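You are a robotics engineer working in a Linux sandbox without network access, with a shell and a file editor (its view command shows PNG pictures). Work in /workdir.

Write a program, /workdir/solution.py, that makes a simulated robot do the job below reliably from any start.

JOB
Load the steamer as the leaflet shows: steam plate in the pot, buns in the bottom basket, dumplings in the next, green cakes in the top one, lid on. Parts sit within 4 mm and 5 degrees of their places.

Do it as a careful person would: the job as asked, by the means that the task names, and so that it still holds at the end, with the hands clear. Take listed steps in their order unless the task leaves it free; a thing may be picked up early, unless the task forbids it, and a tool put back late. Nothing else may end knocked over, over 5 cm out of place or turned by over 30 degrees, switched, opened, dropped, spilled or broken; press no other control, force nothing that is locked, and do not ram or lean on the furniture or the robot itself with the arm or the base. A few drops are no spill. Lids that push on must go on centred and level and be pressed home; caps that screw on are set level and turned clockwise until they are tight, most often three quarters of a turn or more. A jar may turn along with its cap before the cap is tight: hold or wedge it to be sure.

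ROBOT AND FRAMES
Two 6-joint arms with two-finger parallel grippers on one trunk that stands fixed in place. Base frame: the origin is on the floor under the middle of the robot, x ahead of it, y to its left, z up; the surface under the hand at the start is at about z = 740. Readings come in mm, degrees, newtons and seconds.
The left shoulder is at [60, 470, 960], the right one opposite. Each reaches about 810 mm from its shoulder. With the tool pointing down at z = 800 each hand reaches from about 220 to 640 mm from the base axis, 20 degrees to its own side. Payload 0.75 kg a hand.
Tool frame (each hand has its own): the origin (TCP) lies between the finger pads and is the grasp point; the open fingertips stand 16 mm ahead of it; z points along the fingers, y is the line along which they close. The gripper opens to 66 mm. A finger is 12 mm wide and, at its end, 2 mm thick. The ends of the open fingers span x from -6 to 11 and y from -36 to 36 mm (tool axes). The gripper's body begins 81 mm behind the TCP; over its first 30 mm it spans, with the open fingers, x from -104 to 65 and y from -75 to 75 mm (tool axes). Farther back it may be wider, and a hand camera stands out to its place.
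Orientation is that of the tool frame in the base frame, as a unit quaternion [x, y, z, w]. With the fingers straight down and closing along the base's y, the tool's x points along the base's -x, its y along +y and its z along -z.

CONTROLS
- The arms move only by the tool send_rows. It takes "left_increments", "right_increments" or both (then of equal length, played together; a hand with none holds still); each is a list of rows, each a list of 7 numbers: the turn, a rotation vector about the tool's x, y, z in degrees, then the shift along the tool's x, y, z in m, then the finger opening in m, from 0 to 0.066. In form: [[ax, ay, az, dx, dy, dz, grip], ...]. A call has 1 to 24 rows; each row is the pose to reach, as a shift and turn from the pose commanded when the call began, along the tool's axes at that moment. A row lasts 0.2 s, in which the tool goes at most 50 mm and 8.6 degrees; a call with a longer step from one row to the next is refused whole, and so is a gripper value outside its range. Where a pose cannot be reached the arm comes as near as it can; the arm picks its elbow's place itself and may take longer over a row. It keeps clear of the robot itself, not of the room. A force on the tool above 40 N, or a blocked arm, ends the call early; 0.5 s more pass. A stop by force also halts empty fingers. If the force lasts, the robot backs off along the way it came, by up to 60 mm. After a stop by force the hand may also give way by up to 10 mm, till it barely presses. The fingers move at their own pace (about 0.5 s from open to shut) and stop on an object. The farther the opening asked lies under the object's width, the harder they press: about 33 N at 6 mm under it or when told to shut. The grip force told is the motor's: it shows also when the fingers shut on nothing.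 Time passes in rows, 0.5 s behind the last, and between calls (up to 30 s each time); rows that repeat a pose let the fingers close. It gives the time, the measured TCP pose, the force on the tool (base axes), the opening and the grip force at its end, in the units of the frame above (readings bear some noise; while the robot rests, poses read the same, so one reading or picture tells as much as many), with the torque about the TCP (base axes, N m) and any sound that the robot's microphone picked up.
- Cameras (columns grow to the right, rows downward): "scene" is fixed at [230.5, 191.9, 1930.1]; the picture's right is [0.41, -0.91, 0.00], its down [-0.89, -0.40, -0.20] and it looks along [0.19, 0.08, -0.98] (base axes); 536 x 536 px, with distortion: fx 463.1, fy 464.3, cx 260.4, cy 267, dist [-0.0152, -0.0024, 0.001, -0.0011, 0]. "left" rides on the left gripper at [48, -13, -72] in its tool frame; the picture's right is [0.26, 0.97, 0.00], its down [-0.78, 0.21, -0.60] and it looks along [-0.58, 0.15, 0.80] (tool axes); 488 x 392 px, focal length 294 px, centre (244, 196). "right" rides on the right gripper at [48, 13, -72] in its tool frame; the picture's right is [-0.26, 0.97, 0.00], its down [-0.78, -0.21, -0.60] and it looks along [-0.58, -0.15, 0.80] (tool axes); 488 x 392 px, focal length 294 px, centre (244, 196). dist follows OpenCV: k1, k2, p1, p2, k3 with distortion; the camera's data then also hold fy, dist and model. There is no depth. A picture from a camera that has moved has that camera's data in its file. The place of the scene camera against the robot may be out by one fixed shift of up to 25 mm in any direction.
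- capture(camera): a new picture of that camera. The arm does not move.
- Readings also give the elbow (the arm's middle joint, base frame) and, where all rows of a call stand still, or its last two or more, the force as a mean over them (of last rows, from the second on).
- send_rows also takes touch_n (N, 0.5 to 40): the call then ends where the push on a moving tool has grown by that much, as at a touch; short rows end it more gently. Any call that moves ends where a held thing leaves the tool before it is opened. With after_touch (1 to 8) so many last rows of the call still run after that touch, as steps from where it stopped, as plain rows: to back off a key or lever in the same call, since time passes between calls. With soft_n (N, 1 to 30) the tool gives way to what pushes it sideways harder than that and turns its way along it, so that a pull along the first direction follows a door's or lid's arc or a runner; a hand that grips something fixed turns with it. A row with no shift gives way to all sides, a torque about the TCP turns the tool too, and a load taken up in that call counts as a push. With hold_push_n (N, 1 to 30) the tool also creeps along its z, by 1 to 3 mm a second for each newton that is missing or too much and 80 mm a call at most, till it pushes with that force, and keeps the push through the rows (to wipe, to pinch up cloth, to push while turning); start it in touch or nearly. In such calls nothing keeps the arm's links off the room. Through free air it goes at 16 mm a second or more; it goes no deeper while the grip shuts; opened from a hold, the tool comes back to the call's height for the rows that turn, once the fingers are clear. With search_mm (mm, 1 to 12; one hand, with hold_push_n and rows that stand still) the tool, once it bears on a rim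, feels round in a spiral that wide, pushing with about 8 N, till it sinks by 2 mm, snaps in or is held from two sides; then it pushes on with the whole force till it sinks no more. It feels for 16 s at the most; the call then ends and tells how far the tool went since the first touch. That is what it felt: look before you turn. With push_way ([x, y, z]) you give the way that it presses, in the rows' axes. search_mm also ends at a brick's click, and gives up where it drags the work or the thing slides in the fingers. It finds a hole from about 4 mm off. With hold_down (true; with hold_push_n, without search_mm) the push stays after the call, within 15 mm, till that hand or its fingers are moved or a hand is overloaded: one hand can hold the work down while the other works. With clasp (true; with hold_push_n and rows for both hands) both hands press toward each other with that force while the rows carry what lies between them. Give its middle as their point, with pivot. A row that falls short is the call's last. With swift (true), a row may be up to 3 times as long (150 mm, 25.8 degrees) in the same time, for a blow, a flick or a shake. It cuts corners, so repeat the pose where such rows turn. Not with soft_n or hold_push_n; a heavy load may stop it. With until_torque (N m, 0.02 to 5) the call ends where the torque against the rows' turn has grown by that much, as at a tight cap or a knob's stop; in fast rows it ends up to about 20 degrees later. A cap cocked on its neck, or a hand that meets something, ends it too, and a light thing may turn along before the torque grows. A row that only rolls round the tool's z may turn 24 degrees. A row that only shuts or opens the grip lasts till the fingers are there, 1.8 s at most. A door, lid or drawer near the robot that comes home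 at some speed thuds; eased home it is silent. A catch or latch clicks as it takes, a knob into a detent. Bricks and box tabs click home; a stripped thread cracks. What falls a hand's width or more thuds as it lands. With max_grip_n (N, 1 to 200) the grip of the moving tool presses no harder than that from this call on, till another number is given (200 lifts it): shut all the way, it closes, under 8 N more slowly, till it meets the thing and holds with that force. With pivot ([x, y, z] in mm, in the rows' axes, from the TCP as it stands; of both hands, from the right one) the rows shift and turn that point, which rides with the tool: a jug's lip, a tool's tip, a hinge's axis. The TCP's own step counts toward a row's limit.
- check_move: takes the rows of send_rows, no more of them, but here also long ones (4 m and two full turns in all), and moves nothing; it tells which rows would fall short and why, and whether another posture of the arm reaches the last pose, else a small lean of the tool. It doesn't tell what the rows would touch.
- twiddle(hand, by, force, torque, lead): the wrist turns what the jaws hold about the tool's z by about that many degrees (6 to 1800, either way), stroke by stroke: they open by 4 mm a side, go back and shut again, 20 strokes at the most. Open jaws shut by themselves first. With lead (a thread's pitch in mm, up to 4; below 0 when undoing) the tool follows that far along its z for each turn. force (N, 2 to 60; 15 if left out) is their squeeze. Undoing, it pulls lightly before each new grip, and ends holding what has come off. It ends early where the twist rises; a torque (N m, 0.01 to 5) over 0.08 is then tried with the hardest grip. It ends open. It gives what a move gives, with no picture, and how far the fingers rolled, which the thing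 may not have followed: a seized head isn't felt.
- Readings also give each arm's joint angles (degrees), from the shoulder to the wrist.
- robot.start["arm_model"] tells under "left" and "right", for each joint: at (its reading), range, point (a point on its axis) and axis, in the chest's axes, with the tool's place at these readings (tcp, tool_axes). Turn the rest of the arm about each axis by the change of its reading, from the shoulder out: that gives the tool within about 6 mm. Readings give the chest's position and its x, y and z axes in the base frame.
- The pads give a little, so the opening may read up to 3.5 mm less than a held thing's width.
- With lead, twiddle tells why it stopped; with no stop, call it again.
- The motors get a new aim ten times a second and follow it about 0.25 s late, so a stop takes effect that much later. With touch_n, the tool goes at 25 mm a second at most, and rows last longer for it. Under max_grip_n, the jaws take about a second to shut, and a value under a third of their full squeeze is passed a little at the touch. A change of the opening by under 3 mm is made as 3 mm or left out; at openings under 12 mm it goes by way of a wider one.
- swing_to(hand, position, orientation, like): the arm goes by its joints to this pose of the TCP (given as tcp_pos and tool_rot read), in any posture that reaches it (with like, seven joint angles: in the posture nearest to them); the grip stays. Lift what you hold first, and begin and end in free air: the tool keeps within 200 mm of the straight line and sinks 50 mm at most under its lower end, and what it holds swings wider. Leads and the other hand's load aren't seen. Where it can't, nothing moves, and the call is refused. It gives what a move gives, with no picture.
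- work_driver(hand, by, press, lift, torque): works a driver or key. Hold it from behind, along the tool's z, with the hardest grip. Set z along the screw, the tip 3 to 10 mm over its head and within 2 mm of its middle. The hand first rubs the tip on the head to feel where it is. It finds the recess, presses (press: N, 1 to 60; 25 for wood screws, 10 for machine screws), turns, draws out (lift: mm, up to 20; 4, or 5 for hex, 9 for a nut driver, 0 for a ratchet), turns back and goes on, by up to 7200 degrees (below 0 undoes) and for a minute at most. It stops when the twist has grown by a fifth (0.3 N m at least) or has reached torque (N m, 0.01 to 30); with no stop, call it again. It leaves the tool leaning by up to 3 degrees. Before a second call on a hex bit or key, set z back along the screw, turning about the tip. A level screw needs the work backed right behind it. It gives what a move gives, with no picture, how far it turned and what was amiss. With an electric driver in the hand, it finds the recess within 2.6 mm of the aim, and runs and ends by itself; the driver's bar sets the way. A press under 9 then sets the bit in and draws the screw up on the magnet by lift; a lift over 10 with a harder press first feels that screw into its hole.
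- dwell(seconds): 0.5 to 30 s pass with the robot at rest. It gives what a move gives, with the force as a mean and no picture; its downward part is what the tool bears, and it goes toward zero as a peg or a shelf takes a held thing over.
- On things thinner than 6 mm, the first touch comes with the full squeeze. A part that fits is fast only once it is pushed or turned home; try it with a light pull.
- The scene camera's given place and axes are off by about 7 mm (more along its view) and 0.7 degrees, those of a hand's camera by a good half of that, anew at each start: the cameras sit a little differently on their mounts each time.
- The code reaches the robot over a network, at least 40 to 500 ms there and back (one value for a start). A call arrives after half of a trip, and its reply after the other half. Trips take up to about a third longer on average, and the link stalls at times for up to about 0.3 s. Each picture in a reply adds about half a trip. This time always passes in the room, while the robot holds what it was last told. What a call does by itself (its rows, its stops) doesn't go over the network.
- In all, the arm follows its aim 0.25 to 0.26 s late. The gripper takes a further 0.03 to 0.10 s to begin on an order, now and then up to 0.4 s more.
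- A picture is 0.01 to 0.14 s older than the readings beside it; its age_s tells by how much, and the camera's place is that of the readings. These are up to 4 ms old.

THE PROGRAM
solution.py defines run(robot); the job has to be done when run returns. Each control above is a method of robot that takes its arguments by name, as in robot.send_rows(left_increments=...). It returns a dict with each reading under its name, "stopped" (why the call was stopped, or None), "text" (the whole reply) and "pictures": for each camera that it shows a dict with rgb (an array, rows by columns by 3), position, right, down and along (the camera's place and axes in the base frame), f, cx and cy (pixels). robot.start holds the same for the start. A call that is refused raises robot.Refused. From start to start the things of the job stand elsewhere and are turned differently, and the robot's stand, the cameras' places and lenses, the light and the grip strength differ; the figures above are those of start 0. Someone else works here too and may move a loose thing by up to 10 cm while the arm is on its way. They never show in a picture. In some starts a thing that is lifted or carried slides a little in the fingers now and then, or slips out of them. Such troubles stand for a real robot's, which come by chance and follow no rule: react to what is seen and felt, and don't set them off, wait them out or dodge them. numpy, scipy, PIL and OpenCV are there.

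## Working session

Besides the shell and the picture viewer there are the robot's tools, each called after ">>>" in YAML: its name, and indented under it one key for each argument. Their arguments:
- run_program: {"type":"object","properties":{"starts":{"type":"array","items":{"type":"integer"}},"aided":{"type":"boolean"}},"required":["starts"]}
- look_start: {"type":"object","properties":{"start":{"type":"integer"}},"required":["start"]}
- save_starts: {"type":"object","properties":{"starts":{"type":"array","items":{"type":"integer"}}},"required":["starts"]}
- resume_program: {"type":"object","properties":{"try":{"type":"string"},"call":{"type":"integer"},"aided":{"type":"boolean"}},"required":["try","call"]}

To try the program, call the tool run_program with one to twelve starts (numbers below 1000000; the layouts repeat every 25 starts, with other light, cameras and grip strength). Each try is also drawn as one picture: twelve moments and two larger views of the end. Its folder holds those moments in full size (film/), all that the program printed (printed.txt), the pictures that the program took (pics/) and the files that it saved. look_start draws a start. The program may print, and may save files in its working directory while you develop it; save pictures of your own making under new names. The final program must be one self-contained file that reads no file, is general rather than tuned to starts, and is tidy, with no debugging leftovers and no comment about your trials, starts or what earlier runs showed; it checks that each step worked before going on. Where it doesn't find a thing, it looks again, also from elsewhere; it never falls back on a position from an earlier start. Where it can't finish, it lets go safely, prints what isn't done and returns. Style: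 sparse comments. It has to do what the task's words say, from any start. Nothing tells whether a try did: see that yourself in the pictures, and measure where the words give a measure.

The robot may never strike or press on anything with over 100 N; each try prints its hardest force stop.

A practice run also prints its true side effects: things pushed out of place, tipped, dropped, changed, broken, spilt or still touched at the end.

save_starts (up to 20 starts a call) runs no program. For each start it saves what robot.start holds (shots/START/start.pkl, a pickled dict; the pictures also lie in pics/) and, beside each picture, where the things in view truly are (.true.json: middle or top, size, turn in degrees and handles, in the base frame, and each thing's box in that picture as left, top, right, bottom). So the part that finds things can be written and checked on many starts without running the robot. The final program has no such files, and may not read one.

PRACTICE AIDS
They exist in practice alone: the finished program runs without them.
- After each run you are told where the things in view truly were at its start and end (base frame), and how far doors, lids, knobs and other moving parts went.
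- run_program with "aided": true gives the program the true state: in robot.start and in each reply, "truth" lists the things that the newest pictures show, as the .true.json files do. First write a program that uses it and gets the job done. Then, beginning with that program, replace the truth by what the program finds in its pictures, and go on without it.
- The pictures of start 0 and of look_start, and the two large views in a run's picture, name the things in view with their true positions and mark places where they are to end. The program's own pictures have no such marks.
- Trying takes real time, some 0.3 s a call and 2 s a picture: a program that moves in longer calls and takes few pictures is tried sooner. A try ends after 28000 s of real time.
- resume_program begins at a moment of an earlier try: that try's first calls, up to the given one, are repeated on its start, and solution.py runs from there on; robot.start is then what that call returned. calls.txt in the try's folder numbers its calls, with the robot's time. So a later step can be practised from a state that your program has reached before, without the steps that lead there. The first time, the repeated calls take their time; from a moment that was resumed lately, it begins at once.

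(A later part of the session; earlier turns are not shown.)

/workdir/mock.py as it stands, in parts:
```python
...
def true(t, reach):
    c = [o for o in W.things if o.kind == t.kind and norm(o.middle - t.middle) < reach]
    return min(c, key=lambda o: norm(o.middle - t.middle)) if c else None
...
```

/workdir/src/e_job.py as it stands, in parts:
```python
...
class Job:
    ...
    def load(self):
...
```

>>> run_program:
  starts: [10,5,16,3,17,20,1,13,7,11]
  aided: true

```text
start 10: the program ran to its end; ended at 2056 s after 986 calls; force stops 0; side effects: none; picture: runs/016_start10/film.png
truly, at the start (base frame, mm): steamer pot middle [615.0, 150.0, 788.0], turned -30.0 degrees; steam plate middle [664.0, -364.0, 751.0], turned -10.0 degrees; bamboo steamer basket middle [652.0, 376.0, 766.0], turned -99.0 degrees; frozen white bun middle [392.0, 29.0, 764.0], turned -170.0 degrees; frozen white bun middle [457.0, 188.0, 764.0], turned -54.0 degrees; frozen white bun middle [344.0, 103.0, 764.0], turned 161.0 degrees; frozen white bun middle [456.0, 109.0, 764.0], turned 20.0 degrees; bamboo steamer basket middle [557.0, 608.0, 766.0], turned 122.0 degrees; frozen yellow dumpling middle [444.0, -81.0, 764.0], turned 71.0 degrees; frozen yellow dumpling middle [351.0, -36.0, 764.0], turned 14.0 degrees; frozen yellow dumpling middle [485.0, -25.0, 764.0], turned -8.0 degrees; frozen yellow dumpling middle [367.0, -359.0, 756.0], turned 67.0 degrees; frozen yellow dumpling middle [374.0, -102.0, 764.0], turned 57.0 degrees; bamboo steamer basket middle [416.0, 382.0, 766.0], turned -3.0 degrees; frozen green rice cake middle [484.0, -224.0, 758.0], turned 111.0 degrees; frozen green rice cake middle [578.0, -221.0, 750.0], turned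 -113.0 degrees
truly, at the end (base frame, mm): steamer pot middle [589.0, 185.0, 788.0], turned -30.0 degrees; bamboo steamer basket middle [589.0, 187.0, 856.0], turned -31.0 degrees; bamboo steamer basket middle [589.0, 185.0, 946.0], turned 150.0 degrees; bamboo steamer basket middle [590.0, 185.0, 901.0], turned -30.0 degrees; bamboo steamer lid middle [590.0, 184.0, 988.0], turned 15.0 degrees
trying again: a pose is out of reach
trying again: the basket slipped out of the fingers
trying again: the cake had been moved
trying again: the cake slipped out of the fingers
the steamer is loaded
calls 987 real 2487 cpu 135

start 5: the program ran to its end; ended at 1851 s after 869 calls; force stops 0; side effects: none; picture: runs/016_start5/film.png
truly, at the start (base frame, mm): steamer pot middle [615.0, 200.0, 788.0], turned -30.0 degrees; steam plate middle [712.0, -213.0, 751.0], turned -68.0 degrees; bamboo steamer basket middle [637.0, 411.0, 766.0], turned -88.0 degrees; frozen white bun middle [384.0, 221.0, 764.0], turned -90.0 degrees; frozen white bun middle [462.0, 221.0, 764.0], turned -53.0 degrees; frozen white bun middle [384.0, 142.0, 764.0], turned -16.0 degrees; frozen white bun middle [462.0, 142.0, 764.0], turned 21.0 degrees; bamboo steamer basket middle [563.0, 672.0, 766.0], turned 82.0 degrees; frozen yellow dumpling middle [384.0, 71.0, 764.0], turned -90.0 degrees; frozen yellow dumpling middle [552.0, -195.0, 756.0], turned 132.0 degrees; frozen yellow dumpling middle [384.0, 0.0, 764.0], turned -16.0 degrees; frozen yellow dumpling middle [583.0, -131.0, 756.0], turned -3.0 degrees; frozen yellow dumpling middle [497.0, -346.0, 756.0], turned 19.0 degrees; bamboo steamer basket middle [425.0, 395.0, 766.0], turned -40.0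 degrees; frozen green rice cake middle [549.0, -263.0, 750.0], turned 176.0 degrees; frozen green rice cake middle [384.0, -142.0, 758.0], turned -53.0 degrees
truly, at the end (base frame, mm): steamer pot middle [591.0, 236.0, 788.0], turned -31.0 degrees; bamboo steamer basket middle [590.0, 234.0, 856.0], turned -31.0 degrees; bamboo steamer basket middle [591.0, 236.0, 946.0], turned -29.0 degrees; bamboo steamer basket middle [590.0, 235.0, 901.0], turned -32.0 degrees; bamboo steamer lid middle [591.0, 236.0, 988.0], turned -130.0 degrees
the steamer is loaded
calls 870 real 2335 cpu 120

start 16: the program ran to its end; ended at 1954 s after 888 calls; force stops 0; side effects: none; picture: runs/016_start16/film.png
truly, at the start (base frame, mm): steamer pot middle [565.0, 100.0, 788.0], turned -30.0 degrees; steam plate middle [659.0, -308.0, 751.0], turned 22.0 degrees; bamboo steamer basket middle [628.0, 335.0, 766.0], turned -86.0 degrees; frozen white bun middle [326.0, 127.0, 764.0], turned 135.0 degrees; frozen white bun middle [412.0, 121.0, 764.0], turned -53.0 degrees; frozen white bun middle [284.0, 34.0, 761.0], turned 1.0 degrees; frozen white bun middle [412.0, 42.0, 764.0], turned 21.0 degrees; bamboo steamer basket middle [617.0, 591.0, 766.0], turned 20.0 degrees; frozen yellow dumpling middle [316.0, -27.0, 764.0], turned -51.0 degrees; frozen yellow dumpling middle [412.0, -29.0, 764.0], turned -53.0 degrees; frozen yellow dumpling middle [334.0, -100.0, 764.0], turned -16.0 degrees; frozen yellow dumpling middle [412.0, -100.0, 764.0], turned 21.0 degrees; frozen yellow dumpling middle [334.0, -171.0, 764.0], turned 58.0 degrees; bamboo steamer basket middle [401.0, 332.0, 766.0], turned -46.0 degrees; frozen green rice cake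 middle [330.0, -426.0, 750.0], turned -17.0 degrees; frozen green rice cake middle [494.0, -259.0, 750.0], turned 62.0 degrees
truly, at the end (base frame, mm): steamer pot middle [541.0, 134.0, 788.0], turned -32.0 degrees; bamboo steamer basket middle [541.0, 133.0, 856.0], turned -33.0 degrees; bamboo steamer basket middle [540.0, 134.0, 946.0], turned -33.0 degrees; bamboo steamer basket middle [540.0, 134.0, 901.0], turned -33.0 degrees; bamboo steamer lid middle [541.0, 133.0, 988.0], turned -55.0 degrees
trying again: something is in the way of the plate
the steamer is loaded
calls 889 real 2294 cpu 143

start 3: the program ran to its end; ended at 730 s after 342 calls; force stops 0; side effects: none; picture: runs/016_start3/film.png
truly, at the start (base frame, mm): steamer pot middle [615.0, 150.0, 788.0], turned -30.0 degrees; steam plate middle [608.0, -253.0, 751.0], turned 174.0 degrees; bamboo steamer basket middle [656.0, 379.0, 766.0], turned 174.0 degrees; frozen white bun middle [366.0, 165.0, 764.0], turned -89.0 degrees; frozen white bun middle [444.0, 166.0, 764.0], turned -52.0 degrees; frozen white bun middle [367.0, 86.0, 764.0], turned -15.0 degrees; frozen white bun middle [445.0, 87.0, 764.0], turned 22.0 degrees; bamboo steamer basket middle [467.0, 607.0, 766.0], turned 2.0 degrees; frozen yellow dumpling middle [369.0, 15.0, 764.0], turned -89.0 degrees; frozen yellow dumpling middle [447.0, 16.0, 764.0], turned -52.0 degrees; frozen yellow dumpling middle [382.0, -42.0, 764.0], turned -75.0 degrees; frozen yellow dumpling middle [447.0, -87.0, 764.0], turned -4.0 degrees; frozen yellow dumpling middle [363.0, -284.0, 764.0], turned 4.0 degrees; bamboo steamer basket middle [425.0, 345.0, 766.0], turned -40.0 degrees; frozen green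 rice cake middle [427.0, -392.0, 750.0], turned 50.0 degrees; frozen green rice cake middle [464.0, -247.0, 758.0], turned 27.0 degrees
truly, at the end (base frame, mm): steamer pot middle [582.0, 170.0, 788.0], turned -29.0 degrees; steam plate middle [583.0, 170.0, 825.0], turned -117.0 degrees; bamboo steamer basket middle [581.0, 171.0, 856.0], turned 151.0 degrees; frozen white bun middle [592.0, 132.0, 860.0], turned 105.0 degrees; frozen white bun middle [621.0, 182.0, 860.0], turned -43.0 degrees; frozen white bun middle [542.0, 160.0, 860.0], turned 25.0 degrees; frozen white bun middle [570.0, 210.0, 860.0], turned 58.0 degrees; bamboo steamer basket middle [467.0, 607.0, 766.0], turned 2.0 degrees; frozen yellow dumpling middle [375.0, -146.0, 764.0], turned -113.0 degrees; frozen yellow dumpling middle [394.0, 46.0, 764.0], turned -47.0 degrees; frozen yellow dumpling middle [387.0, 227.0, 756.0], turned -115.0 degrees; frozen yellow dumpling middle [447.0, -87.0, 764.0], turned -4.0 degrees; frozen yellow dumpling middle [363.0, -284.0, 764.0], turned 4.0 degrees; bamboo steamer basket middle [425.0, 345.0, 766.0], turned -40.0 degrees; frozen green rice cake middle [427.0, -392.0, 750.0], turned 50.0 degrees; frozen green rice cake middle [464.0, -247.0, 758.0], turned 27.0 degrees
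trying again: something is in the way of the plate
trying again: the basket is out of reach
trying again: the basket is out of reach
trying again: the basket is out of reach
trying again: the basket is out of reach
trying again: the basket is out of reach
trying again: the basket is out of reach
trying again: the basket is out of reach
trying again: the basket is out of reach
trying again: the basket is out of reach
stopped: the basket could not be seated
not done: middle basket, dumplings, top basket, cakes, lid
calls 343 real 1021 cpu 96

start 17: the program ran to its end; ended at 2140 s after 947 calls; force stops 0; side effects: none; picture: runs/016_start17/film.png
truly, at the start (base frame, mm): steamer pot middle [565.0, 100.0, 788.0], turned -29.0 degrees; steam plate middle [624.0, -277.0, 751.0], turned -96.0 degrees; bamboo steamer basket middle [589.0, 316.0, 766.0], turned -98.0 degrees; frozen white bun middle [334.0, 121.0, 764.0], turned -90.0 degrees; frozen white bun middle [412.0, 121.0, 764.0], turned -53.0 degrees; frozen white bun middle [334.0, 42.0, 764.0], turned -16.0 degrees; frozen white bun middle [412.0, 42.0, 764.0], turned 21.0 degrees; bamboo steamer basket middle [556.0, 558.0, 766.0], turned -22.0 degrees; frozen yellow dumpling middle [305.0, -34.0, 764.0], turned -124.0 degrees; frozen yellow dumpling middle [412.0, -29.0, 764.0], turned -53.0 degrees; frozen yellow dumpling middle [334.0, -100.0, 764.0], turned -16.0 degrees; frozen yellow dumpling middle [442.0, -101.0, 764.0], turned -91.0 degrees; bamboo steamer basket middle [375.0, 295.0, 766.0], turned -40.0 degrees; frozen green rice cake middle [391.0, -209.0, 758.0], turned -180.0 degrees; frozen green rice cake middle [301.0, -351.0, 758.0], turned 102.0 degrees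; frozen green rice cake middle [326.0, -202.0, 758.0], turned -168.0 degrees
truly, at the end (base frame, mm): steamer pot middle [541.0, 138.0, 788.0], turned -29.0 degrees; bamboo steamer basket middle [540.0, 138.0, 856.0], turned -29.0 degrees; bamboo steamer basket middle [540.0, 139.0, 946.0], turned -28.0 degrees; bamboo steamer basket middle [541.0, 138.0, 901.0], turned -29.0 degrees; bamboo steamer lid middle [540.0, 138.0, 988.0], turned -41.0 degrees
trying again: the basket slipped out of the fingers
trying again: the bun had been moved
trying again: the cake slipped out of the fingers
trying again: the cake slipped out of the fingers
trying again: the cake slipped out of the fingers
the steamer is loaded
calls 948 real 2498 cpu 170

start 20: the program ran to its end; ended at 1907 s after 866 calls; force stops 1, the hardest at 47 N; side effects: none; picture: runs/016_start20/film.png
truly, at the start (base frame, mm): steamer pot middle [515.0, 150.0, 788.0], turned -30.0 degrees; steam plate middle [574.0, -311.0, 751.0], turned 150.0 degrees; bamboo steamer basket middle [570.0, 392.0, 766.0], turned -78.0 degrees; frozen white bun middle [284.0, 171.0, 764.0], turned -90.0 degrees; frozen white bun middle [362.0, 171.0, 764.0], turned -53.0 degrees; frozen white bun middle [249.0, 100.0, 764.0], turned -7.0 degrees; frozen white bun middle [362.0, 92.0, 764.0], turned 21.0 degrees; bamboo steamer basket middle [463.0, 636.0, 766.0], turned 114.0 degrees; frozen yellow dumpling middle [284.0, 21.0, 764.0], turned -90.0 degrees; frozen yellow dumpling middle [362.0, 21.0, 764.0], turned -53.0 degrees; frozen yellow dumpling middle [438.0, -325.0, 756.0], turned 90.0 degrees; frozen yellow dumpling middle [362.0, -50.0, 764.0], turned 21.0 degrees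; frozen yellow dumpling middle [236.0, -40.0, 761.0], turned 157.0 degrees; bamboo steamer basket middle [334.0, 351.0, 766.0], turned -39.0 degrees; frozen green rice cake middle [417.0, -239.0, 753.0], turned -93.0 degrees; frozen green rice cake middle [436.0, -430.0, 750.0], turned -175.0 degrees
truly, at the end (base frame, mm): steamer pot middle [515.0, 150.0, 788.0], turned -30.0 degrees; bamboo steamer basket middle [515.0, 151.0, 856.0], turned -30.0 degrees; bamboo steamer basket middle [515.0, 151.0, 946.0], turned -29.0 degrees; bamboo steamer basket middle [513.0, 152.0, 901.0], turned -32.0 degrees; bamboo steamer lid middle [516.0, 151.0, 988.0], turned -58.0 degrees
trying again: the basket slipped out of the fingers
trying again: the left arm was stopped in row 5 (left hand): the force on the tool passed its limit at 47 N (the readings are from after the stop)
trying again: the basket had been moved
trying again: a dumpling is gone from its place
the steamer is loaded
calls 867 real 2395 cpu 139

start 1: the program ran to its end; ended at 1850 s after 888 calls; force stops 0; side effects: none; picture: runs/016_start1/film.png
truly, at the start (base frame, mm): steamer pot middle [515.0, 200.0, 788.0], turned -30.0 degrees; steam plate middle [567.0, -215.0, 751.0], turned 94.0 degrees; bamboo steamer basket middle [553.0, 427.0, 766.0], turned -89.0 degrees; frozen white bun middle [233.0, 223.0, 761.0], turned -155.0 degrees; frozen white bun middle [362.0, 221.0, 764.0], turned -53.0 degrees; frozen white bun middle [261.0, 121.0, 764.0], turned 85.0 degrees; frozen white bun middle [362.0, 142.0, 764.0], turned 21.0 degrees; bamboo steamer basket middle [412.0, 643.0, 766.0], turned -86.0 degrees; frozen yellow dumpling middle [456.0, -273.0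, 756.0], turned 10.0 degrees; frozen yellow dumpling middle [362.0, 71.0, 764.0], turned -53.0 degrees; frozen yellow dumpling middle [230.0, 49.0, 756.0], turned 113.0 degrees; frozen yellow dumpling middle [287.0, 1.0, 764.0], turned -175.0 degrees; frozen yellow dumpling middle [299.0, -136.0, 764.0], turned 118.0 degrees; bamboo steamer basket middle [325.0, 395.0, 766.0], turned -40.0 degrees; frozen green rice cake middle [362.0, -71.0, 758.0], turned -90.0 degrees; frozen green rice cake middle [237.0, -134.0, 755.0], turned -13.0 degrees
truly, at the end (base frame, mm): steamer pot middle [515.0, 200.0, 788.0], turned -30.0 degrees; bamboo steamer basket middle [513.0, 200.0, 856.0], turned -31.0 degrees; bamboo steamer basket middle [516.0, 201.0, 946.0], turned 150.0 degrees; bamboo steamer basket middle [514.0, 200.0, 901.0], turned -31.0 degrees; bamboo steamer lid middle [516.0, 200.0, 988.0], turned -71.0 degrees
trying again: the bun had been moved
trying again: the dumpling slipped out of the fingers
trying again: the cake slipped out of the fingers
the steamer is loaded
calls 889 real 2303 cpu 193

start 13: the program ran to its end; ended at 1939 s after 811 calls; force stops 0; side effects: none; picture: runs/016_start13/film.png
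truly, at the start (base frame, mm): steamer pot middle [627.0, 270.0, 788.0], turned 177.0 degrees; steam plate middle [668.0, -128.0, 751.0], turned 177.0 degrees; bamboo steamer basket middle [641.0, 496.0, 766.0], turned 91.0 degrees; frozen white bun middle [378.0, 277.0, 764.0], turned -90.0 degrees; frozen white bun middle [456.0, 278.0, 764.0], turned -53.0 degrees; frozen white bun middle [378.0, 198.0, 764.0], turned -16.0 degrees; frozen white bun middle [456.0, 199.0, 764.0], turned 21.0 degrees; bamboo steamer basket middle [480.0, 713.0, 766.0], turned -79.0 degrees; frozen yellow dumpling middle [379.0, 127.0, 764.0], turned -90.0 degrees; frozen yellow dumpling middle [457.0, 128.0, 764.0], turned -53.0 degrees; frozen yellow dumpling middle [330.0, 68.0, 761.0], turned 103.0 degrees; frozen yellow dumpling middle [457.0, 57.0, 764.0], turned 21.0 degrees; frozen yellow dumpling middle [557.0, -303.0, 756.0], turned -127.0 degrees; bamboo steamer basket middle [426.0, 486.0, 766.0], turned 8.0 degrees; frozen green rice cake middle [480.0, -8.0, 758.0], turned 102.0 degrees; frozen green rice cake middle [372.0, -10.0, 758.0], turned -31.0 degrees
truly, at the end (base frame, mm): steamer pot middle [588.0, 286.0, 788.0], turned 175.0 degrees; bamboo steamer basket middle [586.0, 286.0, 856.0], turned -4.0 degrees; bamboo steamer basket middle [587.0, 286.0, 946.0], turned 175.0 degrees; bamboo steamer basket middle [587.0, 286.0, 901.0], turned -6.0 degrees; bamboo steamer lid middle [587.0, 285.0, 988.0], turned -56.0 degrees
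trying again: the grasp missed the bun
trying again: the bun had been moved
the steamer is loaded
calls 812 real 2279 cpu 142

start 7: the program ran to its end; ended at 1529 s after 708 calls; force stops 0; side effects: none; picture: runs/016_start7/film.png
truly, at the start (base frame, mm): steamer pot middle [515.0, 250.0, 788.0], turned -30.0 degrees; steam plate middle [637.0, -194.0, 751.0], turned -106.0 degrees; bamboo steamer basket middle [556.0, 499.0, 766.0], turned -88.0 degrees; frozen white bun middle [274.0, 268.0, 764.0], turned -8.0 degrees; frozen white bun middle [362.0, 271.0, 764.0], turned -53.0 degrees; frozen white bun middle [237.0, 186.0, 762.0], turned -48.0 degrees; frozen white bun middle [362.0, 192.0, 764.0], turned 21.0 degrees; bamboo steamer basket middle [420.0, 727.0, 766.0], turned 31.0 degrees; frozen yellow dumpling middle [284.0, 121.0, 764.0], turned -90.0 degrees; frozen yellow dumpling middle [362.0, 121.0, 764.0], turned -53.0 degrees; frozen yellow dumpling middle [284.0, 50.0, 764.0], turned -16.0 degrees; frozen yellow dumpling middle [396.0, 40.0, 764.0], turned 110.0 degrees; frozen yellow dumpling middle [284.0, -21.0, 764.0], turned 58.0 degrees; bamboo steamer basket middle [334.0, 465.0, 766.0], turned -40.0 degrees; frozen green rice cake middle [370.0, -50.0, 758.0], turned 160.0 degrees; frozen green rice cake middle [284.0, -92.0, 758.0], turned -53.0 degrees
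truly, at the end (base frame, mm): steamer pot middle [515.0, 250.0, 788.0], turned -30.0 degrees; bamboo steamer basket middle [514.0, 250.0, 856.0], turned -30.0 degrees; bamboo steamer basket middle [514.0, 250.0, 946.0], turned -30.0 degrees; bamboo steamer basket middle [515.0, 249.0, 901.0], turned -32.0 degrees; bamboo steamer lid middle [516.0, 248.0, 988.0], turned -66.0 degrees
the steamer is loaded
calls 709 real 2009 cpu 137

start 11: the program ran to its end; ended at 1567 s after 752 calls; force stops 0; side effects: none; picture: runs/016_start11/film.png
truly, at the start (base frame, mm): steamer pot middle [565.0, 250.0, 788.0], turned -30.0 degrees; steam plate middle [633.0, -165.0, 751.0], turned 174.0 degrees; bamboo steamer basket middle [570.0, 455.0, 766.0], turned -90.0 degrees; frozen white bun middle [274.0, 278.0, 761.0], turned 38.0 degrees; frozen white bun middle [402.0, 277.0, 764.0], turned -51.0 degrees; frozen white bun middle [327.0, 195.0, 764.0], turned -14.0 degrees; frozen white bun middle [405.0, 198.0, 764.0], turned 23.0 degrees; bamboo steamer basket middle [544.0, 650.0, 766.0], turned -84.0 degrees; frozen yellow dumpling middle [330.0, 124.0, 764.0], turned -88.0 degrees; frozen yellow dumpling middle [408.0, 127.0, 764.0], turned -51.0 degrees; frozen yellow dumpling middle [333.0, 53.0, 764.0], turned -14.0 degrees; frozen yellow dumpling middle [454.0, -182.0, 764.0], turned 10.0 degrees; frozen yellow dumpling middle [310.0, -12.0, 764.0], turned -150.0 degrees; bamboo steamer basket middle [375.0, 445.0, 766.0], turned -40.0 degrees; frozen green rice cake middle [413.0, -15.0, 758.0], turned -88.0 degrees; frozen green rice cake middle [278.0, -90.0, 750.0], turned 143.0 degrees
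truly, at the end (base frame, mm): steamer pot middle [565.0, 250.0, 788.0], turned -30.0 degrees; bamboo steamer basket middle [567.0, 251.0, 856.0], turned -30.0 degrees; bamboo steamer basket middle [566.0, 251.0, 946.0], turned 150.0 degrees; bamboo steamer basket middle [566.0, 251.0, 901.0], turned -28.0 degrees; bamboo steamer lid middle [567.0, 250.0, 988.0], turned -78.0 degrees
trying again: the basket slipped out of the fingers
trying again: the bun slipped out of the fingers
the steamer is loaded
calls 753 real 1959 cpu 124
```

```bash
cd /workdir; cp -r src tmp/src_016; python3 ev.py runs/016_*; python3 tmp/food2.py runs/016_*; for s in 10 5 16 17 20 1 13 7 11; do echo == $s $(grep -c TRANSFER runs/016_start$s/notes.txt) $(grep SEATED runs/016_start$s/notes.txt | awk '$NF<4' | wc -l); done
```

```text
016_start1 | plate -1,-1 t0 | b0 -2,0 t0 y-1 | b1 -1,0 t0 y-1 | b2 1,1 t0 y0 | lid MISSING
      bun: 2.9 1.6 0.7 0.7 | dumpling: 0.1 0.6 1.1 1.4 0.9 | cake: 2.0 1.4
016_start10 | plate 0,0 t0 | b0 0,2 t0 y-1 | b1 1,0 t0 y0 | b2 0,0 t0 y0 | lid MISSING
      bun: 0.9 2.3 2.1 2.5 | dumpling: 3.3 1.3 2.1 1.9 1.5 | cake: 0.5 1.0 0.5 2.2
016_start11 | plate -1,0 t0 | b0 2,1 t0 y0 | b1 1,1 t0 y2 | b2 1,1 t0 y0 | lid MISSING
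      bun: 4.2 3.5 1.7 2.4 | dumpling: 1.3 1.9 1.5 3.1 1.7 | cake: 2.0 1.3
016_start13 | plate 0,0 t0 | b0 -2,0 t0 y1 | b1 -1,0 t0 y-1 | b2 -1,0 t0 y0 | lid MISSING
      bun: 1.5 1.4 1.5 1.7 | dumpling: 26.9 26.4 27.2 26.3 26.7 | cake: 26.7 27.0 26.7
016_start16 | plate 0,-1 t0 | b0 0,-1 t0 y-1 | b1 -1,0 t0 y-1 | b2 -1,0 t0 y-1 | lid MISSING
      bun: 1.2 1.1 1.2 0.2 | dumpling: 0.9 0.5 0.8 0.5 1.4 | cake: 1.3 1.1
016_start17 | plate 1,-1 t0 | b0 -1,0 t0 y0 | b1 0,0 t0 y0 | b2 -1,1 t0 y1 | lid MISSING
      bun: 2.3 0.7 1.7 2.2 | dumpling: 1.8 1.4 0.2 1.5 1.6 | cake: 0.9 3.5 0.4
016_start20 | plate 0,0 t0 | b0 0,1 t0 y0 | b1 -2,2 t0 y-2 | b2 0,1 t0 y1 | lid MISSING
      bun: 0.6 0.7 1.6 0.6 | dumpling: 1.8 0.5 1.1 0.9 0.8 | cake: 0.6 0.6
016_start3 | plate 1,0 t0 | b0 -1,1 t0 y0 | b1 MISSING | b2 MISSING | lid MISSING
      bun: 0.5 0.7 0.5 0.5
016_start5 | plate -1,-1 t0 | b0 -1,-2 t0 y0 | b1 -1,-1 t0 y-1 | b2 0,0 t0 y2 | lid MISSING
      bun: 3.2 2.5 1.8 1.2 | dumpling: 0.8 1.2 1.9 1.4 1.4 | cake: 1.0 0.8
016_start7 | plate 0,-1 t0 | b0 -1,0 t0 y0 | b1 0,-1 t0 y-2 | b2 -1,0 t0 y0 | lid MISSING
      bun: 1.5 1.4 1.5 1.5 | dumpling: 2.9 2.2 1.5 2.3 3.5 | cake: 1.5 1.4
== 10 34 6
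== 5 31 5
== 16 31 5
== 17 33 5
== 20 33 7
== 1 32 5
== 13 29 6
== 7 25 5
== 11 26 6Traceback (most recent call last):
  File "/workdir/tmp/food2.py", line 19, in <module>
    cur['down']=vec(re.search(r'\[(.*?)\]',l)[1]); cur['rot']=Rot.from_quat(log[int(w[0])-1][2]['left_tool_rot']).as_matrix()
                                                                            ~~~~~~~~~~~~~~~~~~~^^^^^^^^^^^^^^^^^
KeyError: 'left_tool_rot'
```

```bash
cd /workdir; N() { grep -v '   follow\|   route' runs/$1/notes.txt; }; N 016_start3 | grep -n '' | sed -n '25,75p' | cut -c1-170; echo ...; N 016_start3 | grep -A12 'SEATED basket' | tail -n 14 | cut -c1-170
```

```text
25:69 thing cake [ 369.8 -210.7  758.9] 0.45 0.73 88 None
26:69 thing basket [806.4 152.2 799. ] 25.87 0.58 803 0.00
27:69 thing cake [ 420.7 -389.9  752.1] 1.36 0.88 440 None
28:76   pot [608.2 152.6 742.1] [ 0.2 -0.2  0.3] 0.82 776 [[-19.0, 216.0, 253.0], [-148.0, 66.0, 310.0], [-161.0, -15.0, 309.0]]
29:77   wall [-7.4 -4.8  0. ]
30:77   handle 150.00 [-0.7  0.1]
31:77 SLIDE [-38.1  22.    0. ] 633.44 589.44
32:79   wall [ 0.2 -0.1  0. ]
33:81   slid [-40.7  23.5   0. ] [-39.3  21.7   6. ]
34:89   pot [574.5 172.8 741.8] [ 7.  -3.3 -0.4] 0.78 815 [[-17.0, 162.0, 306.0], [-148.0, 68.0, 309.0], [-131.0, -95.0, 306.0]]
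35:90   wall [ 4.1 -1.9  0. ]
36:90   handle 150.50 [-0.7 -0.1]
37:90   plan left plate grasp 0 yaw 0.00 cost inf inf
38:90   relay plate 0.00 0.00 33.00 right [354. -36. 748.] ['dumpling', 'dumpling']
39:90   relay dumpling 0.00 0.00 8.06 right [ 366. -144.  748.] []
40:90 TRANSFER right dumpling [361.4  17.4 748. ] [ 366. -144.  748.] 0.00
41:90   plan right dumpling grasp 2 yaw 80.00 cost 0.68 0.85
42:93   refit dumpling [361.4  16.4 763.1] [-0.1 -0.9 -0.2] tilt 0.13 match 0.75 68
43:93   refit bun [436.8  89.4 765.3] [-0.2 -0.8 -0.5] tilt 4.74 match 0.72 34
44:93   refit bun [359.2  87.2 765.3] [ 0.1 -1.1 -0. ] tilt 5.60 match 0.65 44
45:93   refit dumpling [438.5  18.  763.4] [-0.3 -1.2 -1.4] tilt 0.36 match 0.80 67
46:93   refit dumpling [375.1 -39.1 762. ] [0.2 0.2 0.1] tilt 0.09 match 0.69 48
47:93   plan right dumpling grasp 2 yaw 80.00 cost 0.65 0.83
48:95   refit dumpling [361.2  16.7 762.6] [-0.2  0.3 -0.5] tilt 0.39 match 0.65 136
49:99 grasped dumpling 34.10 [ 0.2 -0.4  1.2]
50:101   load [-1.6 -1.  -1.5] axis [ 0.9 -0.5  0. ] match 0.55 45 34.10
51:101   put 0.43
52:103   load [-2.  -1.3 -1.8] axis [ 0.5 -0.4 -0. ] match 0.54 46 34.10
53:105   load [-2.4 -1.2 -1.9] axis [ 0.9 -0.7  0. ] match 0.50 45 34.10
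54:106   down [1.  1.1 1.8] 0.77
55:108   relay dumpling 0.00 0.00 13.12 left [378. 228. 740.] []
56:108 TRANSFER left dumpling [375.1 -39.1 746.7] [378. 228. 740.] 0.00
57:108   plan left dumpling grasp 3 yaw 300.00 cost 0.97 1.44
58:112   refit dumpling [374.8 -40.6 762.5] [-0.2 -1.5  0.6] tilt 0.86 match 0.65 68
59:112   refit dumpling [438.5  18.  763.4] [0. 0. 0.] tilt 0.36 match 0.00 51
60:112   refit dumpling [440.1 -86.  762.6] [ 0.  -2.2  1.2] tilt 0.26 match 0.71 57
61:112   refit dumpling [ 367.9 -144.3  763.2] [ 1.9 -0.3 -0.1] tilt 0.46 match 0.77 68
62:112   plan left dumpling grasp 3 yaw 300.00 cost 1.16 1.63
63:114   refit dumpling [374.8 -39.9 763.4] [-0.   0.7  0.9] tilt 0.53 match 0.58 136
64:118 grasped dumpling 33.60 [-1.8  0.3 -2.5]
65:120   load [-0.5 -0.1 -0.4] axis [ 0.7  0.2 -0.1] match 0.37 48 33.60
66:120   put 0.36
67:122   load [-0.9 -0.7 -0.5] axis [ 0.7 -0.2 -0.1] match 0.47 47 33.60
68:124   load [-1.2 -0.3 -0.5] axis [ 1.3 -0.2 -0.1] match 0.43 47 33.60
69:125   down [1.  0.3 1. ] 0.49
70:127 TRANSFER right plate [ 602.1 -250.2  739.8] [354. -36. 748.] 0.00
71:127   plan right plate grasp 2 yaw 20.00 cost 5.21 5.57
72:130   refit plate [ 601.8 -250.6  751.5] [-0.3 -0.4  0.7] tilt 0.18 match 0.87 126
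73:130   plan right plate grasp 2 yaw 20.00 cost 5.09 5.45
74:132   refit plate [ 601.8 -250.8  751.4] [-0.  -0.3 -0.1] tilt 0.13 match 0.86 299
75:137 grasped plate 17.00 [-1.1  0.5 -1.6]
...
342   refit basket [572.4 173.5 858.2] [-0.1  0.2  0.2] tilt 0.11 match 0.75 653
342 SEATED basket [-1.2  1.5  0.1] pot [-1.2  1.5] 0.81 2.00 4
342   plan left basket grasp 0 yaw 0.00 cost inf inf
342   relay basket 0.00 0.00 inf None None []
342   plan left basket grasp 0 yaw 0.00 cost inf inf
342   relay basket 0.00 0.00 inf None None []
342   plan left basket grasp 0 yaw 0.00 cost inf inf
342   relay basket 0.00 0.00 inf None None []
342   plan left basket grasp 0 yaw 0.00 cost inf inf
342   relay basket 0.00 0.00 inf None None []
342   plan left basket grasp 0 yaw 0.00 cost inf inf
342   relay basket 0.00 0.00 inf None None []
342   plan left basket grasp 0 yaw 0.00 cost inf inf
342   relay basket 0.00 0.00 inf None None []
```

```bash
cd /workdir; ls shots/13 shots/13/pics start0 start0/pics pics | head -60; python3 - <<'E'
import json,glob
for s in range(25):
    f=sorted(glob.glob(f'shots/{s}/**/*scene*.true.json',recursive=True))
    if not f: continue
    T=json.load(open(f[0])); T=T if isinstance(T,list) else T.get('things',T)
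    print(s,[(t['centre'][:2],t['yaw']) for t in T if 'pot' in t['name']],end=' | ')
print(T[0])
E
grep -v '   follow\|   route' runs/016_start3/notes.txt | head -28 | cut -c1-200
```

```text
pics:

shots/13:
pics
start.pkl

shots/13/pics:
000_left.json
000_left.png
000_left.true.json
000_right.json
000_right.png
000_right.true.json
000_scene.json
000_scene.png
000_scene.true.json

start0:
pics

start0/pics:
000_left.json
000_left.png
000_right.json
000_right.png
000_scene.json
000_scene.png
0 [([565.0, 300.0], -30.0)] | 1 [([515.0, 200.0], -30.0)] | 2 [([565.0, 300.0], -30.0)] | 3 [([615.0, 150.0], -30.0)] | 4 [([565.0, 200.0], -30.0)] | 5 [([615.0, 200.0], -30.0)] | 6 [([565.0, 150.0], -30.0)] | 7 [([515.0, 250.0], -30.0)] | 8 [([615.0, 250.0], -30.0)] | 9 [([515.0, 250.0], -30.0)] | 10 [([615.0, 150.0], -30.0)] | 11 [([565.0, 250.0], -30.0)] | 12 [([515.0, 250.0], -30.0)] | 13 [([627.0, 270.0], 177.0)] | 14 [([515.0, 200.0], -30.0)] | 15 [([565.0, 300.0], -30.0)] | 16 [([565.0, 100.0], -30.0)] | 17 [([565.0, 100.0], -29.0)] | 18 [([565.0, 150.0], -30.0)] | 19 [([515.0, 200.0], -30.0)] | 20 [([515.0, 150.0], -30.0)] | 21 [([515.0, 200.0], -30.0)] | 22 [([515.0, 150.0], -30.0)] | 23 [([615.0, 249.0], -26.0)] | 24 [([565.0, 200.0], -30.0)] | {'name': 'steamer pot', 'centre': [565.0, 200.0, 788.0], 'size': [200.0, 177.0, 97.0], 'yaw': -30.0, 'tilt': 0, 'foot_top_z': [740.0, 837.0], 'box': [228, 164, 291, 230]}
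35 calibrated left 1418 0.16 [-0.  -0.6 -0.1  0.3  2.9  6.8  1.5 -3.5 -0.9  0.   0.4 -0.1]
35 align left [ 0.   0.3  0.   0.  -1.3] 0 [ 1.3  1.4  1.   0.   0.7 -0.  -0.8 -0.4 -0.5  0.2 -0.5 -2.  -4.   0.3  0.5]
69 calibrated right 1052 0.17 [ 0.  -0.   0.2  3.3  1.9  0.2  7.   2.9 -4.1 -0.4 -0.3  0.2]
69 align right [-0.8 -0.2 -0.2 -1.2  1. ] 18 [-0.3  0.  -0.3  0.9  0.4 -0.5  0.4 -0.2 -0.1 -1.5 -1.2 -2.5 -1.5 -2.2  2.3  2.9  1.1  1.2  0.9]
69 board (array([401.26379395, -53.70410156]), array([[ 0.99954118, -0.03028912],
       [ 0.03028912,  0.99954118]]), array([ 76.19299316, 255.97412109])) leaflet (array([-0.87055008, -0.01811766,  0.49174619]), np.float64(-292.2265260843536), np.float64(150.09423047595678))
69 thing pot [607.2 152.9 790.3] 0.91 0.81 1082 None
69 thing lid [595.6 -57.7 765.3] 0.36 0.69 865 None
69 thing basket [458.4 609.2 766.3] 0.28 0.83 909 2.00
69 thing basket [647.4 381.6 767.5] 0.53 0.81 1086 174.50
69 thing basket [416.1 347.3 767. ] 0.26 0.81 876 140.50
69 thing plate [ 602.1 -250.1  750.8] 0.11 0.70 380 None
69 thing bun [437.   90.2 765.8] 5.23 0.88 222 None
69 thing bun [359.1  88.3 765.3] 6.11 0.88 213 None
69 thing bun [357.7 167.2 764. ] 4.62 0.84 204 None
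69 thing bun [435.4 169.  764.9] 3.72 0.81 219 None
69 thing dumpling [361.5  17.2 763.3] 0.67 0.73 224 None
69 thing dumpling [438.8  19.2 764.8] 0.52 0.66 334 None
69 thing dumpling [440.1 -83.8 761.5] 0.38 0.71 217 None
69 thing dumpling [ 357.1 -281.4  760.2] 0.50 0.85 48 None
69 thing dumpling [374.8 -39.3 761.9] 0.44 0.66 158 None
69 thing cake [ 457.  -244.8  758.6] 1.02 0.76 198 None
69 thing cake [ 554.4 -384.7  752.3] 2.03 0.72 189 None
69 thing cake [ 434.2 -168.1  758.5] 0.98 0.71 190 None
69 thing cake [ 369.8 -210.7  758.9] 0.45 0.73 88 None
69 thing basket [806.4 152.2 799. ] 25.87 0.58 803 0.00
69 thing cake [ 420.7 -389.9  752.1] 1.36 0.88 440 None
76   pot [608.2 152.6 742.1] [ 0.2 -0.2  0.3] 0.82 776 [[-19.0, 216.0, 253.0], [-148.0, 66.0, 310.0], [-161.0, -15.0, 309.0]]
```

>>> look_start:
  start: 13

```text
time: 0.0
left_tcp_pos: [348.1, 232.5, 1065.6]
left_tool_rot: [0.001, 1.0, 0.004, -0.005]
left_force: [0.2, -0.5, -0.5]
left_moment: [-0.03, 0.02, 0.0]
left_gripper_width: 66.0
left_grasp_force: 0.0
left_joint angles: [39.5, 3.1, 0.0, 85.2, 0.1, 92.4, 39.4]
left_elbow: [117.9, 421.8, 1256.0]
right_tcp_pos: [335.3, -114.0, 983.7]
right_tool_rot: [0.0, 1.0, -0.005, -0.003]
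right_force: [0.5, 0.9, -0.5]
right_moment: [0.02, -0.05, -0.02]
right_gripper_width: 66.0
right_grasp_force: 0.2
right_joint angles: [52.3, 19.2, 0.0, 78.4, 0.0, 83.0, 52.3]
right_elbow: [155.1, -347.0, 1223.9]
chest position: [-0.0, -0.0, 959.9]
chest axes: [[1.0, -0.0002, 0.0], [0.0002, 1.0, 0.0], [0.0, 0.0, 1.0]]
pictures: runs/017_start13/pics/000_scene.png, runs/017_start13/pics/000_right.png, runs/017_start13/pics/000_left.png
```

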